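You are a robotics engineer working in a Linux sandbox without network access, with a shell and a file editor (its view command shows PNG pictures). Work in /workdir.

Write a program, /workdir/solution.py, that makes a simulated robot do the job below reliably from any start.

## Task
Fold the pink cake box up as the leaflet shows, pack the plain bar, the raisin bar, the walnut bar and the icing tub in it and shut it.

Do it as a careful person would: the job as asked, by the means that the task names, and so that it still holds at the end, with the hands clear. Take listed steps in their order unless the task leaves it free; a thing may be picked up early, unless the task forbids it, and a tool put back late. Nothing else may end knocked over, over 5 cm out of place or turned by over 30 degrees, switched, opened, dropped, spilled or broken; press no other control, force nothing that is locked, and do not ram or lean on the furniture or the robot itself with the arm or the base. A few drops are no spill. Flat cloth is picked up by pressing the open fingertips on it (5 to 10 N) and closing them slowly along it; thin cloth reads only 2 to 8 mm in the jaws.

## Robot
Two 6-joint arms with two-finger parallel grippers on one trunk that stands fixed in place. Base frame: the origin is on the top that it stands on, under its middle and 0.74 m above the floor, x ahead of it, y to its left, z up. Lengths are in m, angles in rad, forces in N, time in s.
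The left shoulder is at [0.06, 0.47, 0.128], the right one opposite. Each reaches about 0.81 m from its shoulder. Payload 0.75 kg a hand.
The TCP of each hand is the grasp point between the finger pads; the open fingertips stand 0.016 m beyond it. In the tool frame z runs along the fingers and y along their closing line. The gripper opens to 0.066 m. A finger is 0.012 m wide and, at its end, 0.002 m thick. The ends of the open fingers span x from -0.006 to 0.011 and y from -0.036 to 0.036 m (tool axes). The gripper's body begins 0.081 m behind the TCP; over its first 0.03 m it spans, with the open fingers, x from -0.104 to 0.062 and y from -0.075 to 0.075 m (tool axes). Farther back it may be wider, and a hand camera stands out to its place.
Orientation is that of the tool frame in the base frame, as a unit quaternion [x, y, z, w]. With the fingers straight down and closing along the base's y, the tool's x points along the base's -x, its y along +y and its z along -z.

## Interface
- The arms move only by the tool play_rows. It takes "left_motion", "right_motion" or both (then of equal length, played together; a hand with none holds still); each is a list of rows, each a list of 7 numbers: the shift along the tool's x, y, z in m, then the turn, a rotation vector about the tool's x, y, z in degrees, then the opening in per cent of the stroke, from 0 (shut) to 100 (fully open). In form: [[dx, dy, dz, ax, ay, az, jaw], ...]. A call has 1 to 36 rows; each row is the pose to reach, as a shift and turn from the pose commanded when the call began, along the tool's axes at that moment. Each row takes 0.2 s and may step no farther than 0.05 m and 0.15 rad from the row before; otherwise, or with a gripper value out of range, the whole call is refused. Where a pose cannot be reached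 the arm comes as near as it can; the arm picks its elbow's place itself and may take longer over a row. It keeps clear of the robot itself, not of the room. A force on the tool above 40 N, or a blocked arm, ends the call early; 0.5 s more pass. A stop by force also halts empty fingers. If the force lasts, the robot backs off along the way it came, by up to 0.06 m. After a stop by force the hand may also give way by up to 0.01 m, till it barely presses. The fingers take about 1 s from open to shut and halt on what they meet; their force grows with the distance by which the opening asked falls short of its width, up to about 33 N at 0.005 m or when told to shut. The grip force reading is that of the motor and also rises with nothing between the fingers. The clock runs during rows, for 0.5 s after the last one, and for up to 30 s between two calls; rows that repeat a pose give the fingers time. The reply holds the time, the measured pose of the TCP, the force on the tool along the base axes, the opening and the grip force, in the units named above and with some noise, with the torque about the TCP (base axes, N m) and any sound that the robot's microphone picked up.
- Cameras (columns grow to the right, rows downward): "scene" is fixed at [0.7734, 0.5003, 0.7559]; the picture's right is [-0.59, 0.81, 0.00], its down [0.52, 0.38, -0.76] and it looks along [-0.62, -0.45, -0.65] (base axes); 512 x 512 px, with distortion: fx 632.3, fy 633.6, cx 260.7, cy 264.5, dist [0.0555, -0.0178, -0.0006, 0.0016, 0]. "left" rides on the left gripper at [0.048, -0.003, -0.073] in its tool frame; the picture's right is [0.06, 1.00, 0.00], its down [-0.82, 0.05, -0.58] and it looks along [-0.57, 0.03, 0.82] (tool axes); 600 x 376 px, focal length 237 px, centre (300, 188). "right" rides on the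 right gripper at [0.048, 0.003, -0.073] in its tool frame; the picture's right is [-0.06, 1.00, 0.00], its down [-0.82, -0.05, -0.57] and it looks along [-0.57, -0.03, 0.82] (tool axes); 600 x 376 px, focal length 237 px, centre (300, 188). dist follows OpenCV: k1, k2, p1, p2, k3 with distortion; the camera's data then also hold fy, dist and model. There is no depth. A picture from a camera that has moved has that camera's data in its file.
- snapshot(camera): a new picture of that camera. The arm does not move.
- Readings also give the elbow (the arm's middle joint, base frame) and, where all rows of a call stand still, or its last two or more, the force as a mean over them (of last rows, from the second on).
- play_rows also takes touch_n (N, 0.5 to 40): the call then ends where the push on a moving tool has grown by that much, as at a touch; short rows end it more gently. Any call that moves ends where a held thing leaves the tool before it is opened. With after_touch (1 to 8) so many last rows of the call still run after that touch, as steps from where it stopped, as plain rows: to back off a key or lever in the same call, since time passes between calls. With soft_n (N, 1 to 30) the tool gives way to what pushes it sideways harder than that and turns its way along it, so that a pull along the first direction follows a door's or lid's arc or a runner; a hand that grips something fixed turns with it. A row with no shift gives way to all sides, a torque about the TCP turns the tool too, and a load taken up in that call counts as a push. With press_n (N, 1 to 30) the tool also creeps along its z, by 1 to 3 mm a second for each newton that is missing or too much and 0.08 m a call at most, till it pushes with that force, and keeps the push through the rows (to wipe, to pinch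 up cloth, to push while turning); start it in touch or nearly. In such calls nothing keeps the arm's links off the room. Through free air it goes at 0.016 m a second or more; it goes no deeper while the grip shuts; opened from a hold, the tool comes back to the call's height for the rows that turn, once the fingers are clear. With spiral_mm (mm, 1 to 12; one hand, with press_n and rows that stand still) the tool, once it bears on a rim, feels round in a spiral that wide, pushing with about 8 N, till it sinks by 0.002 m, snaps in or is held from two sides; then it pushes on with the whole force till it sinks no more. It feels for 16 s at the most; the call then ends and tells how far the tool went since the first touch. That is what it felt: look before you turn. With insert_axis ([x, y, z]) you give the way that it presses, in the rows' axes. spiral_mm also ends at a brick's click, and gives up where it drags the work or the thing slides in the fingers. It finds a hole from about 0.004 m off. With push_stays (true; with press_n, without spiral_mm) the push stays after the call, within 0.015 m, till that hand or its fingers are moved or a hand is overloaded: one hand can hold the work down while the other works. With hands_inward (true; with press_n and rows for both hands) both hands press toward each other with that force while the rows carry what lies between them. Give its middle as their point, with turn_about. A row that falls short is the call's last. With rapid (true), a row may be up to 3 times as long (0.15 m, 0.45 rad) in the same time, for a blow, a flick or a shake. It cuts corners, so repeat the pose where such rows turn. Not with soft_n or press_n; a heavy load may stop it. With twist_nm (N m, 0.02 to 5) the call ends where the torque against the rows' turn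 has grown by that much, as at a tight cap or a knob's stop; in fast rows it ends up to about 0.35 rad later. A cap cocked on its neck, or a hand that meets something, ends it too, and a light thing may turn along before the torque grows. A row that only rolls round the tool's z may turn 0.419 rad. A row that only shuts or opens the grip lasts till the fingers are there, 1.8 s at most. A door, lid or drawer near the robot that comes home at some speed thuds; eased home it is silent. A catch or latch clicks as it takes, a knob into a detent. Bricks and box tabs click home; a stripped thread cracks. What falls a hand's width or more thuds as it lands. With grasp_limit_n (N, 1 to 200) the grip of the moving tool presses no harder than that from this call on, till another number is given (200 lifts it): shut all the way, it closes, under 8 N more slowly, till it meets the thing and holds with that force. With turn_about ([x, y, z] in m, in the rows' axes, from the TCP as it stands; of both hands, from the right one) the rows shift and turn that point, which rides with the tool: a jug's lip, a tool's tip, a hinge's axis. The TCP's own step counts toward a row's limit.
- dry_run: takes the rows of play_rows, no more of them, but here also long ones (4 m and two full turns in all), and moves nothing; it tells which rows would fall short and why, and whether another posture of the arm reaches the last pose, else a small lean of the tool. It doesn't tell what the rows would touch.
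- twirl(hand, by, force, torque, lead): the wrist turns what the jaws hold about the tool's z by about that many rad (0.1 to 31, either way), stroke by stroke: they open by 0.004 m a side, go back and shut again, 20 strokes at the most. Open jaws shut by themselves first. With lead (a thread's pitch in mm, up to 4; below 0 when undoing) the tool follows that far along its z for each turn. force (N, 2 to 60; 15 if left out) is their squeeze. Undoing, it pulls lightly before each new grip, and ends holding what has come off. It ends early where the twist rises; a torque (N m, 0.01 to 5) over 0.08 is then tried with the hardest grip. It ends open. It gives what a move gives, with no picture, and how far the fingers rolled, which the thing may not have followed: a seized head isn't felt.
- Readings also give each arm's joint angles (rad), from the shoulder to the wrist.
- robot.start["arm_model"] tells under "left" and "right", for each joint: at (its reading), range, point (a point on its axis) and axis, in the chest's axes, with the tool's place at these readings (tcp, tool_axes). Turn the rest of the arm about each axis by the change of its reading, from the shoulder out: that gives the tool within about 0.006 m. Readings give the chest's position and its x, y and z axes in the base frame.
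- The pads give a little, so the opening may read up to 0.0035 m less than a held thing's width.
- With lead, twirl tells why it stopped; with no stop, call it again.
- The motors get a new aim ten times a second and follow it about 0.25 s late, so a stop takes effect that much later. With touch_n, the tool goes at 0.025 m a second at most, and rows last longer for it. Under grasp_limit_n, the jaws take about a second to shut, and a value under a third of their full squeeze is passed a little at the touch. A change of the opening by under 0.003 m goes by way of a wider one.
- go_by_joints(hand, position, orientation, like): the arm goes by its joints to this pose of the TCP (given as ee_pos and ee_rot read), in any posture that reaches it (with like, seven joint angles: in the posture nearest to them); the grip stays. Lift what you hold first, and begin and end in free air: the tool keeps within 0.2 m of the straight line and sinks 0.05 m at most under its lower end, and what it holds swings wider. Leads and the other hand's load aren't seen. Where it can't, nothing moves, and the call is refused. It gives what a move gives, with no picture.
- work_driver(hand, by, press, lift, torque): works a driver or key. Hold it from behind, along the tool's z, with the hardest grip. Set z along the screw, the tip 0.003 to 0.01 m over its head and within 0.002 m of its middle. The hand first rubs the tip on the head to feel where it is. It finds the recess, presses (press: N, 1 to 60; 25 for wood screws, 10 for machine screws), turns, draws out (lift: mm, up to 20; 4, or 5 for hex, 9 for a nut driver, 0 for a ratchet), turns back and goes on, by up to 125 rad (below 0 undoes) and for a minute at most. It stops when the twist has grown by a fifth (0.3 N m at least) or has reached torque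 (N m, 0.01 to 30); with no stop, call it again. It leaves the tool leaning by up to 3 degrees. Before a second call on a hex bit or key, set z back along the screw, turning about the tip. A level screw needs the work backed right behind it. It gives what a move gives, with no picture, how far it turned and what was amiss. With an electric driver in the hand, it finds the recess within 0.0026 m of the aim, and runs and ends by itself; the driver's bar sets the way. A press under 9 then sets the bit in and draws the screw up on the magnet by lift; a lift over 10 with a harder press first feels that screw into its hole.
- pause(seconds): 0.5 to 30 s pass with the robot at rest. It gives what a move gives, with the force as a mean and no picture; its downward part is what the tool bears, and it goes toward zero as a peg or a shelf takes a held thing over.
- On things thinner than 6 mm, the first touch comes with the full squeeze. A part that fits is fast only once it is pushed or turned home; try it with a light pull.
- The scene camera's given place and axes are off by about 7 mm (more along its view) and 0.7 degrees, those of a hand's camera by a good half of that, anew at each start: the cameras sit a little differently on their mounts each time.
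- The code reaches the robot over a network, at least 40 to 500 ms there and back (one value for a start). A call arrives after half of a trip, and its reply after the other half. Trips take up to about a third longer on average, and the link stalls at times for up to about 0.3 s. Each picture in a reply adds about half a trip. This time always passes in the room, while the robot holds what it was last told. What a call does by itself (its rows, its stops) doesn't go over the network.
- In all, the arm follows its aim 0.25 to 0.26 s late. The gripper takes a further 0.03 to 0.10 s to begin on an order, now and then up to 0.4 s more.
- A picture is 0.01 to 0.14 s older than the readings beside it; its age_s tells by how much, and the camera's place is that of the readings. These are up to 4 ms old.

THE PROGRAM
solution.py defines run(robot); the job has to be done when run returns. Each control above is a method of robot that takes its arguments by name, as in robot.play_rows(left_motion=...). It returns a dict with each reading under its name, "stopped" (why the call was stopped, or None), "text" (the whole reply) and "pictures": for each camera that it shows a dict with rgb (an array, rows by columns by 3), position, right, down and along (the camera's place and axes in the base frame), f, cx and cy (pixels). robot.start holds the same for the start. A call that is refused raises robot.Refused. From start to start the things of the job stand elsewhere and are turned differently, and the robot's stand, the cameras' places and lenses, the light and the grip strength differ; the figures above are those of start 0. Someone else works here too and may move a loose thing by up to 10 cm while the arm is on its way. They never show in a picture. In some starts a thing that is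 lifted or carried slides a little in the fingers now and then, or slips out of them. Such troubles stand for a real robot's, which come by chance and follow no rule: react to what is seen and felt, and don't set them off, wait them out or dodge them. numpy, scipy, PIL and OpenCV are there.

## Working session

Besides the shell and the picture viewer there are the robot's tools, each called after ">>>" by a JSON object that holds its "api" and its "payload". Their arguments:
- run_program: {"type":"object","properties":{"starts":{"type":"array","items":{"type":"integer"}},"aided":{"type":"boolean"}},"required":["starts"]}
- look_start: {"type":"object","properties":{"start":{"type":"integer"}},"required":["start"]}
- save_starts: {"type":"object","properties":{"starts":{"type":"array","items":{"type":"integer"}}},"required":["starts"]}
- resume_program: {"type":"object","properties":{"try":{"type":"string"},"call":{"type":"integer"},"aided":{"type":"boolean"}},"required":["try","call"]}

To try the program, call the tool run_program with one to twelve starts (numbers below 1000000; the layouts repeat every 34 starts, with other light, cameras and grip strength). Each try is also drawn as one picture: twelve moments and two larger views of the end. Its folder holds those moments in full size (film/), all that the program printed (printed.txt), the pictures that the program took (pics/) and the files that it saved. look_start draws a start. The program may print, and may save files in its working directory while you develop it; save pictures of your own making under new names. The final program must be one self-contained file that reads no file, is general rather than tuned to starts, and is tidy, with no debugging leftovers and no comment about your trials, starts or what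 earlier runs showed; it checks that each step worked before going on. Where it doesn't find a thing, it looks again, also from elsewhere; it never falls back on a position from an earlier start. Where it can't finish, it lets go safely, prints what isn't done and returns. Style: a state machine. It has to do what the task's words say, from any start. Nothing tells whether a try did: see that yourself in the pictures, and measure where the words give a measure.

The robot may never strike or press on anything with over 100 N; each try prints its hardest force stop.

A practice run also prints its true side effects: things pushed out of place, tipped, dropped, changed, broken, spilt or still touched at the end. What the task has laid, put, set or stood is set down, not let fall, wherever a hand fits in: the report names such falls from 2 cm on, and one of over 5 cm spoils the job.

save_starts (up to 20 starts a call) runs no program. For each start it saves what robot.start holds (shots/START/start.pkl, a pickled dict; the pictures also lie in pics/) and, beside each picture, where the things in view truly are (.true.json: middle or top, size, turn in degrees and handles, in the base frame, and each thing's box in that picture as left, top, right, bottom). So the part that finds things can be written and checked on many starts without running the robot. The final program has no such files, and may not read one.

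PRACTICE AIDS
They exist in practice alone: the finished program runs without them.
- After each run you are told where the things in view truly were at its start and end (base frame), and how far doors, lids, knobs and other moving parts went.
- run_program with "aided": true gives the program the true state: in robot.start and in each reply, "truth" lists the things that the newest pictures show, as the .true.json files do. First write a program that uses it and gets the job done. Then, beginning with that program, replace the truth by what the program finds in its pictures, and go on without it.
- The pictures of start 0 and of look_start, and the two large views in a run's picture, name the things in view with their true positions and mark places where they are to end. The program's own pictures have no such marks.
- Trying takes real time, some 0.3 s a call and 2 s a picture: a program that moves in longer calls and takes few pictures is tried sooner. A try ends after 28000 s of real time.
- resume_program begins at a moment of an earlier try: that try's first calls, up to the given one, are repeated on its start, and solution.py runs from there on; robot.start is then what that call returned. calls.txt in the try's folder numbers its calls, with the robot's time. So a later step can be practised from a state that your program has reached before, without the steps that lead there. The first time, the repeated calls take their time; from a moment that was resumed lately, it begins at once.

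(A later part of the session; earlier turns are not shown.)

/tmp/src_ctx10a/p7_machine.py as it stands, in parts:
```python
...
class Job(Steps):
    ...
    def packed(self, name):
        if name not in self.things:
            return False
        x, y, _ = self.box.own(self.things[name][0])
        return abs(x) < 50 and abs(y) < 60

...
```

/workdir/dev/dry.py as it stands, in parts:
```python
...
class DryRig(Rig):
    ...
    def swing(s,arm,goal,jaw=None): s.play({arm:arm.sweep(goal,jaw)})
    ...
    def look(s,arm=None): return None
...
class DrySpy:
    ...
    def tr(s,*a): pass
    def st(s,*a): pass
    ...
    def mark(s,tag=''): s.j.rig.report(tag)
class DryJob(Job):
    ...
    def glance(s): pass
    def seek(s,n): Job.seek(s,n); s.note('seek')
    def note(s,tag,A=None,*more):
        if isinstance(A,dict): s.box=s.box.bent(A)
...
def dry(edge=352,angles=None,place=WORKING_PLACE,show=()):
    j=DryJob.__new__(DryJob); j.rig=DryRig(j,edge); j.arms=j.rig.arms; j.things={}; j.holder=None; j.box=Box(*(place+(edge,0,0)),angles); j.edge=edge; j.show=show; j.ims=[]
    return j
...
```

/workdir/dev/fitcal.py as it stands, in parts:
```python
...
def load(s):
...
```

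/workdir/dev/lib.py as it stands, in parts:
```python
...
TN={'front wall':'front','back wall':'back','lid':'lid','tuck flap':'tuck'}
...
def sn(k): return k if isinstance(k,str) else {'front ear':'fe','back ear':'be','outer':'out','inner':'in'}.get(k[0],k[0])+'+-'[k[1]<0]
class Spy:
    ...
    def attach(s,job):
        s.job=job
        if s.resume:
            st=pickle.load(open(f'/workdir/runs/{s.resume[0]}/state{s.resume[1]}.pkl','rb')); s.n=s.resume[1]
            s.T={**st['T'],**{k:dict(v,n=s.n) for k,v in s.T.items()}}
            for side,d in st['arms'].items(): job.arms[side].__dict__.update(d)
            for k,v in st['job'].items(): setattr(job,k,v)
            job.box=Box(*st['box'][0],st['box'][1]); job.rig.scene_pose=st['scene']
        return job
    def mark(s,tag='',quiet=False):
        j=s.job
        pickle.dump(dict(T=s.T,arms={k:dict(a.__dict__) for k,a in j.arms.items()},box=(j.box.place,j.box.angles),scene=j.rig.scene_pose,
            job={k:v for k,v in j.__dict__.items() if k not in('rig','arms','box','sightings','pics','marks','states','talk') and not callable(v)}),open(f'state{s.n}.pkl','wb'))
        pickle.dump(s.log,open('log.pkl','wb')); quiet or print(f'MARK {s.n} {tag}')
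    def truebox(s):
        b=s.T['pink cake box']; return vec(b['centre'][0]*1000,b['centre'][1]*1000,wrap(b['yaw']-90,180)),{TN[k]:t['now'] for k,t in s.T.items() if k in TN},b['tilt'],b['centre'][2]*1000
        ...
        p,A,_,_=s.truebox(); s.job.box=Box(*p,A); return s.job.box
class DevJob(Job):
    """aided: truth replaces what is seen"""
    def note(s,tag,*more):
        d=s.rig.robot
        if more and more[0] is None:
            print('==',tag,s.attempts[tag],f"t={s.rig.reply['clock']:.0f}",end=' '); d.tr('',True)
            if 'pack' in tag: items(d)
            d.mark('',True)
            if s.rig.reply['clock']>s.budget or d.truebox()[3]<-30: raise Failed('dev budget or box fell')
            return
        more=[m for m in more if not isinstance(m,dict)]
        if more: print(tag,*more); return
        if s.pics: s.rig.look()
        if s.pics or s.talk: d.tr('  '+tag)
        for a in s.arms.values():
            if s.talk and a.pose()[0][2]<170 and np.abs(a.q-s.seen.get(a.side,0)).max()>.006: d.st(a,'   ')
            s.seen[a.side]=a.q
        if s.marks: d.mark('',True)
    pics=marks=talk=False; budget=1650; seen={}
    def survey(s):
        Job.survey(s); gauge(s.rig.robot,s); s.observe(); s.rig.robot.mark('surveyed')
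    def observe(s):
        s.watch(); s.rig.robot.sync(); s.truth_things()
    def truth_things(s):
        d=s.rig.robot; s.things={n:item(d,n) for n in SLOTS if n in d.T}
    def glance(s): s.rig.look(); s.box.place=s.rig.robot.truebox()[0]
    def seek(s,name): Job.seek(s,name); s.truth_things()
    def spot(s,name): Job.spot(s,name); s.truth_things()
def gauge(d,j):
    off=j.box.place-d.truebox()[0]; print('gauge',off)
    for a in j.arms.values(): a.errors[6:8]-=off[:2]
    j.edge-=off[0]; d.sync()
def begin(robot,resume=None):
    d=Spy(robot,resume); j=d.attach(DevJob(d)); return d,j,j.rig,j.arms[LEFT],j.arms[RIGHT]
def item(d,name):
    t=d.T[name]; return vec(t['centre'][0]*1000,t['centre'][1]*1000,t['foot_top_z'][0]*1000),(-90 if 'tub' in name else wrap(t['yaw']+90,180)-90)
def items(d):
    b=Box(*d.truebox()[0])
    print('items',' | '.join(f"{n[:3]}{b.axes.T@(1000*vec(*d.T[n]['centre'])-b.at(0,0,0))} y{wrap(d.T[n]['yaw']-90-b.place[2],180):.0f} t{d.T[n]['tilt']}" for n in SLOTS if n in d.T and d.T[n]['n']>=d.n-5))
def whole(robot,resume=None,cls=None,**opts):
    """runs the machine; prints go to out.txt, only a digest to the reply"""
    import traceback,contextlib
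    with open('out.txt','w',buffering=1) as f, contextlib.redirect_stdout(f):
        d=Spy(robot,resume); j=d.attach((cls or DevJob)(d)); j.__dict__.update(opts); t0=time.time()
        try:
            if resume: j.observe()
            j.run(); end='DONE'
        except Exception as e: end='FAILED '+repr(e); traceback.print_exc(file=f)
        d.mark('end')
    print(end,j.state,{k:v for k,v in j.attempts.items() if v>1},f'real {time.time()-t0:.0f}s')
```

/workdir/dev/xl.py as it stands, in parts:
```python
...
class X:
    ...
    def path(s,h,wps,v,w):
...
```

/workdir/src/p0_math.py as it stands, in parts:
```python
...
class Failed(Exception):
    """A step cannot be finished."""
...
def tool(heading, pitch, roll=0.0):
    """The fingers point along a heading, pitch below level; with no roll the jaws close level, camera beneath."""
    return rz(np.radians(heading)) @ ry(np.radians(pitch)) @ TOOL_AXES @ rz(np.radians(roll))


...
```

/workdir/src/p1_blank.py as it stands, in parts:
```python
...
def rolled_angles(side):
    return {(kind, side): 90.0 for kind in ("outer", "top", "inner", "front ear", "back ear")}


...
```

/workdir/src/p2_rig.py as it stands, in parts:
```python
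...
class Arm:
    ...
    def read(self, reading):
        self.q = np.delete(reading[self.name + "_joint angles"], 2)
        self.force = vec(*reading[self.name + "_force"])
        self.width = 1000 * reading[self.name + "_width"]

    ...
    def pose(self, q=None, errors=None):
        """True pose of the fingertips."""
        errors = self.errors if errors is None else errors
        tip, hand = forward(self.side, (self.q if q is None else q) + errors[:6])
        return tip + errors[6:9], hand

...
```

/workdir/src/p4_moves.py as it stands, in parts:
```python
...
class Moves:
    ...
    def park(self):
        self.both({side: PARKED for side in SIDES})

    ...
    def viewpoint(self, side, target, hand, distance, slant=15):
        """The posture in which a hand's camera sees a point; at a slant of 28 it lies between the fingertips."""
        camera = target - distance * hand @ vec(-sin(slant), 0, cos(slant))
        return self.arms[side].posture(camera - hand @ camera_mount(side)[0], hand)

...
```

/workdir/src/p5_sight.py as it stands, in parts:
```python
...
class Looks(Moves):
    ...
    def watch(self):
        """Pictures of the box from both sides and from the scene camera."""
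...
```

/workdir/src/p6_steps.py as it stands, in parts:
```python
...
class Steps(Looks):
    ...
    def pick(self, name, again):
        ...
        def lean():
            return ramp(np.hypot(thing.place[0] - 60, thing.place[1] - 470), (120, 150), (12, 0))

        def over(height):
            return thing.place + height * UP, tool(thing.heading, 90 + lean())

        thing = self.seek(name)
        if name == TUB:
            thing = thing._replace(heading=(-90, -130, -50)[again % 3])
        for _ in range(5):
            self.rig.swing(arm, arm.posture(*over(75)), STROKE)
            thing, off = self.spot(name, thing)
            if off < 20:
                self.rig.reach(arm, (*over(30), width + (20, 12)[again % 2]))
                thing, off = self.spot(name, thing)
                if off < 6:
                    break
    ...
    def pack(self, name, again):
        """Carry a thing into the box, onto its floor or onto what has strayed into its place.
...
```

```bash
cd /workdir; python3 - <<'E'
s=open('dev/lib.py').read()
a=s.index('class DevJob(Job):'); b=s.index('def begin(')
s=s[:a]+'''class DevJob(Job):
    """vision drives; the truth is only logged"""
    off=np.zeros(3)
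    def note(s,tag,*more):
        d=s.rig.robot
        if more and more[0] is None:
            print('==',tag,s.attempts[tag],f"t={s.rig.reply['clock']:.0f}",end=' ')
            if d.T:
                d.tr('',True); p,A,_,_=d.truebox(); fresh={TN[k] for k,t in d.T.items() if k in TN and t['n']>=d.n-5}
                print('   seen',s.box.place-s.off-p,' '.join(f'{sn(k)}={s.box.angles[k]:.0f}/{A[k]:.0f}' for k in fresh if abs(s.box.angles[k]-A[k])>5))
                if 'pack' in tag: items(d)
            else: print(f'[{d.n}]',s.box.place,' '.join(f'{sn(k)}={a:.0f}' for k,a in s.box.angles.items() if abs(a)>3))
            d.mark('',True)
            if s.rig.reply['clock']>s.budget: raise Failed('dev budget')
            return
        more=[m for m in more if not isinstance(m,dict)]
        if more: print(tag,*more); return
        if s.pics: s.rig.look()
        if d.T and (s.pics or s.talk): d.tr('  '+tag)
        for a in s.arms.values():
            if s.talk and a.pose()[0][2]<170 and np.abs(a.q-s.seen.get(a.side,0)).max()>.006: d.st(a,'   '+tag*(not d.T))
            s.seen[a.side]=a.q
        if s.marks: d.mark('',True)
    pics=marks=talk=False; budget=1650; seen={}
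    def survey(s):
        Job.survey(s); d=s.rig.robot
        if d.T: s.off=s.box.place-d.truebox()[0]; print('gauge',s.off,'edge',s.edge)
        d.mark('surveyed')
    def glance(s):
        Job.glance(s); d=s.rig.robot
        if d.T: print('   glance',s.box.place-s.off-d.truebox()[0])
    def told(s,tag,name,t):
        d=s.rig.robot; print(f'   [{d.n}] {tag}',t.place,f'h{t.heading:.0f} s{t.score:.2f}',('err',t.place-s.off*(1,1,0)-item(d,name)[0]) if name in d.T else '')
    def seek(s,name): t=Job.seek(s,name); s.told('seek',name,t); return t
    def spot(s,name,thing): t,off=Job.spot(s,name,thing); s.told('spot',name,t); return t,off
    def in_box(s,name): t=Job.in_box(s,name); print('   in box',t); return t
'''+s[b:]
s=s.replace("if k not in('rig','arms','box','sightings','pics','marks','states','talk')","if k not in('rig','arms','box','views','troubles','pics','marks','states','talk','packed','budget')")
s=s.replace("scene=j.rig.scene_pose,","scene=j.rig.scene_pose,packed={k:tuple(t) for k,t in j.packed.items()},")
s=s.replace("job.rig.scene_pose=st['scene']","job.rig.scene_pose=st['scene']; job.packed={k:Thing(*t) for k,t in st.get('packed',{}).items()}")
s=s.replace("            if resume: j.observe()\n            j.run(); end='DONE'","            if resume: j.observe(j.box,j.box)\n            j.run(); end='END'")
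s=s.replace("        d.mark('end')","        j.box and d.mark('end')")
s=s.replace("f'real {time.time()-t0:.0f}s')","f\"t={j.rig.reply['clock']:.0f} real {time.time()-t0:.0f}s\")")
open('dev/lib.py','w').write(s)
s=open('dev/dry.py').read()
s=s.replace("    def seek(s,n): Job.seek(s,n); s.note('seek')\n","    def seek(s,n): return s.thing\n    def spot(s,n,t): return t,0\n")
s=s.replace("j.things={}; j.holder=None;","j.packed={}; j.rig.holder=None;")
open('dev/dry.py','w').write(s)
E
cat > solution.py <<'E'
import sys,os
sys.path.insert(0,'/workdir/dev')
from lib import *
def run(robot):
    whole(robot,talk=True,budget=1900)
E
cat > dev/t_dry2.py <<'E'
from dry import *
for edge in (300,360):
    print('EDGE',edge)
    tray={'back':86,'front':90,'lid':-32}|rolled_angles(1)|rolled_angles(-1)
    for pl,A in ((vec(130,-150,-33),{}),(vec(250,-30,39),{}),(vec(130,-30,39),{}),(LIFTING_PLACE+(edge,0,0),{'back':83,'lid':-40}),(REGRIPPING_PLACE+(edge,0,0),{'back':60,'lid':-4}),(WORKING_PLACE+(edge,0,-10),tray),(PACKING_PLACE,tray),(PACKING_PLACE+(-57,10,-15),tray|{'lid':15,'tuck':46})):
        j=dry(edge,A); j.box=Box(*pl,A); j.park(); j.rig.worst={}; j.watch(); j.note('watch'+str(pl))
    j=dry(edge,tray); j.box=Box(*PACKING_PLACE,tray|{('wing',1):91,('wing',-1):91}); j.park()
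    for x,y in LOOKOUTS:
        j.rig.swing(j.arms[LEFT],j.viewpoint(LEFT,vec(x,y,20),tool(-90,90),300),STROKE); j.note(f'look{x},{y}')
    for name,p,h in (('plain bar',(270,320,10),-80),('raisin bar',(180,218,10),-100),('walnut bar',(110,320,10),-90),(TUB,(35,320,10),-90)):
      for again in (0,1,2)[:3 if name==TUB else 1]:
        j.park(); j.rig.swing(j.arms[LEFT],j.viewpoint(LEFT,vec(150,270,20),tool(-90,90),300),STROKE)
        j.thing=Thing(vec(*p),h,1); j.rig.held=46 if name==TUB else 39; j.pack(name,again); j.watch(); j.note('packed '+name)
E
cd dev; export OMP_NUM_THREADS=1 OPENBLAS_NUM_THREADS=1; python3 t_dry2.py 2>&1 | grep -v '^\(gripped\|low\|open\) *$'| cut -c1-230
```

```text
EDGE 300
watch[ 130. -150.  -33.]  
watch[250. -30.  39.]  
watch[130. -30.  39.]  
watch[ 248. -100.   25.]  
watch[ 248. -100.   37.]  
watch[270. -95. -10.]  
watch[235.  -2.   0.]  
watch[178.   8. -15.]  
look150,270  
look260,250  
look170,180  
look240,330  
look60,170  
look260,110  
gripped  l.f+/items=0@12 l.f-/items=0@12
low  l.f+/items=0@14 l.f-/items=0@14
open  l.f-/back=8@18 l.f-/lid=8@18
packed plain bar  l.f-/back=9@20 l.f-/lid=11@20
gripped  l.f+/items=0@28 l.f-/items=0@28
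low  l.f+/items=0@30 l.f-/items=0@30 l.d405/wing+=10@31
open  l.f-/back=8@34 l.f-/lid=8@34
packed raisin bar  l.f-/back=9@36 l.f-/lid=11@36
gripped  l.SELF=-14@45 l.f+/items=0@44 l.f-/items=0@44
low  l.SELF=-14@46 l.f+/items=0@46 l.f-/items=0@46
open  l.f+/front=4@50
packed walnut bar  l.f+/front=6@51
gripped  l.SELF=-21@59 l.f+/items=0@59 l.f-/items=0@59
low  l.SELF=-21@61 l.f+/items=0@61 l.f-/items=0@61
open  l.f+/fe+=4@65 l.f+/out+=5@65 l.f+/top+=2@65 l.f+/in+=1@65
packed icing tub  l.f+/fe+=7@66 l.f+/out+=8@66 l.f+/top+=4@66 l.f+/in+=4@66
gripped  l.SELF=-15@77 l.f+/items=0@74 l.f-/items=0@74
low  l.SELF=-15@78 l.f+/items=0@78 l.f-/items=0@78
open  l.f+/fe+=4@82 l.f+/out+=5@82 l.f+/top+=2@82 l.f+/in+=1@82
packed icing tub  l.f+/fe+=7@83 l.f+/out+=8@83 l.f+/top+=4@83 l.f+/in+=4@83
gripped  l.SELF=-27@94 l.f+/items=0@91 l.f-/items=0@91
low  l.SELF=-27@95 l.f+/items=0@95 l.f-/items=0@95
open  l.f+/fe+=4@99 l.f+/out+=5@99 l.f+/top+=2@99 l.f+/in+=1@99
packed icing tub  l.f+/fe+=7@100 l.f+/out+=8@100 l.f+/top+=4@100 l.f+/in+=4@100
EDGE 360
watch[ 130. -150.  -33.]  
watch[250. -30.  39.]  
watch[130. -30.  39.]  
watch[ 308. -100.   25.]  
watch[ 308. -100.   37.]  
watch[330. -95. -10.]  
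watch[235.  -2.   0.]  
watch[178.   8. -15.]  
look150,270  
look260,250  
look170,180  
look240,330  
look60,170  
look260,110  
gripped  l.f+/items=0@12 l.f-/items=0@12
low  l.f+/items=0@14 l.f-/items=0@14
open  l.f-/back=8@18 l.f-/lid=8@18
packed plain bar  l.f-/back=9@20 l.f-/lid=11@20
gripped  l.f+/items=0@28 l.f-/items=0@28
low  l.f+/items=0@30 l.f-/items=0@30 l.d405/wing+=10@31
open  l.f-/back=8@34 l.f-/lid=8@34
packed raisin bar  l.f-/back=9@36 l.f-/lid=11@36
gripped  l.SELF=-14@45 l.f+/items=0@44 l.f-/items=0@44
low  l.SELF=-14@46 l.f+/items=0@46 l.f-/items=0@46
open  l.f+/front=4@50
packed walnut bar  l.f+/front=6@51
gripped  l.SELF=-21@59 l.f+/items=0@59 l.f-/items=0@59
low  l.SELF=-21@61 l.f+/items=0@61 l.f-/items=0@61
open  l.f+/fe+=4@65 l.f+/out+=5@65 l.f+/top+=2@65 l.f+/in+=1@65
packed icing tub  l.f+/fe+=7@66 l.f+/out+=8@66 l.f+/top+=4@66 l.f+/in+=4@66
gripped  l.SELF=-15@77 l.f+/items=0@74 l.f-/items=0@74
low  l.SELF=-15@78 l.f+/items=0@78 l.f-/items=0@78
open  l.f+/fe+=4@82 l.f+/out+=5@82 l.f+/top+=2@82 l.f+/in+=1@82
packed icing tub  l.f+/fe+=7@83 l.f+/out+=8@83 l.f+/top+=4@83 l.f+/in+=4@83
gripped  l.SELF=-27@94 l.f+/items=0@91 l.f-/items=0@91
low  l.SELF=-27@95 l.f+/items=0@95 l.f-/items=0@95
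open  l.f+/fe+=4@99 l.f+/out+=5@99 l.f+/top+=2@99 l.f+/in+=1@99
packed icing tub  l.f+/fe+=7@100 l.f+/out+=8@100 l.f+/top+=4@100 l.f+/in+=4@100
```

```bash
cd /workdir; sed -i 's/(-90, -130, -50)\[again % 3\]/(-90, -130, -70)[again % 3]/' src/p6_steps.py; grep -h SHORT runs/045_*/out.txt | cut -c1-170 | head; python3 - <<'E'
import json,glob,numpy as np
for k in range(34):
    T={}
    for f in glob.glob(f'/workdir/shots/{k}/pics/*.true.json'):
        t=json.load(open(f)); t=t if isinstance(t,list) else t.get('things',t)
        T.update({x['name']:x for x in t if 'bar' in x['name'] or 'tub' in x['name']})
    print(k,[int(np.hypot(x['centre'][0]-.06,x['centre'][1]-.47)*1000) for n,x in T.items() if n[0] in 'wi'],end=' ')
E
```

```text
  SHORT[46] left  row 5 (row 5: the arm would meet the robot's body; short by 0.016 m and 0.0 rad)
  SHORT[47] left  row 1 (row 1: the arm would meet the robot's body; short by 0.017 m and 0.0 rad)
  SHORT[48] left  row 1 (row 1: the arm would meet the robot's body; short by 0.017 m and 0.0 rad)
  SHORT[49] left  row 1 (row 1: the arm would meet the robot's body; short by 0.016 m and 0.0 rad)
  SHORT[64] left  row 4 (row 4: the arm would meet the robot's body; short by 0.003 m and 0.0 rad)
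  SHORT[65] left  row 1 (row 1: the arm would meet the robot's body; short by 0.018 m and 0.0 rad)
  SHORT[66] left  row 1 (row 1: the arm would meet the robot's body; short by 0.016 m and 0.0 rad)
  SHORT[67] left  row 1 (row 1: the arm would meet the robot's body; short by 0.018 m and 0.0 rad)
  SHORT[81] left  row 5 (row 5: the arm would meet the robot's body; short by 0.015 m and 0.0 rad)
  SHORT[82] left  row 1 (row 1: the arm would meet the robot's body; short by 0.015 m and 0.0 rad)
0 [184, 176] 1 [193, 174] 2 [206, 197] 3 [186, 163] 4 [224, 225] 5 [170, 176] 6 [180, 179] 7 [200, 173] 8 [205, 222] 9 [174, 152] 10 [190, 166] 11 [193, 169] 12 [200, 212] 13 [175, 158] 14 [183, 164] 15 [177, 162] 16 [198, 167] 17 [174, 178] 18 [174, 153] 19 [208, 208] 20 [200, 186] 21 [196, 174] 22 [201, 199] 23 [192, 170] 24 [213, 223] 25 [174] 26 [183, 158] 27 [196, 191] 28 [207, 214] 29 [192, 154] 30 [215, 188] 31 [177, 165] 32 [185, 193] 33 [179, 156] 
```

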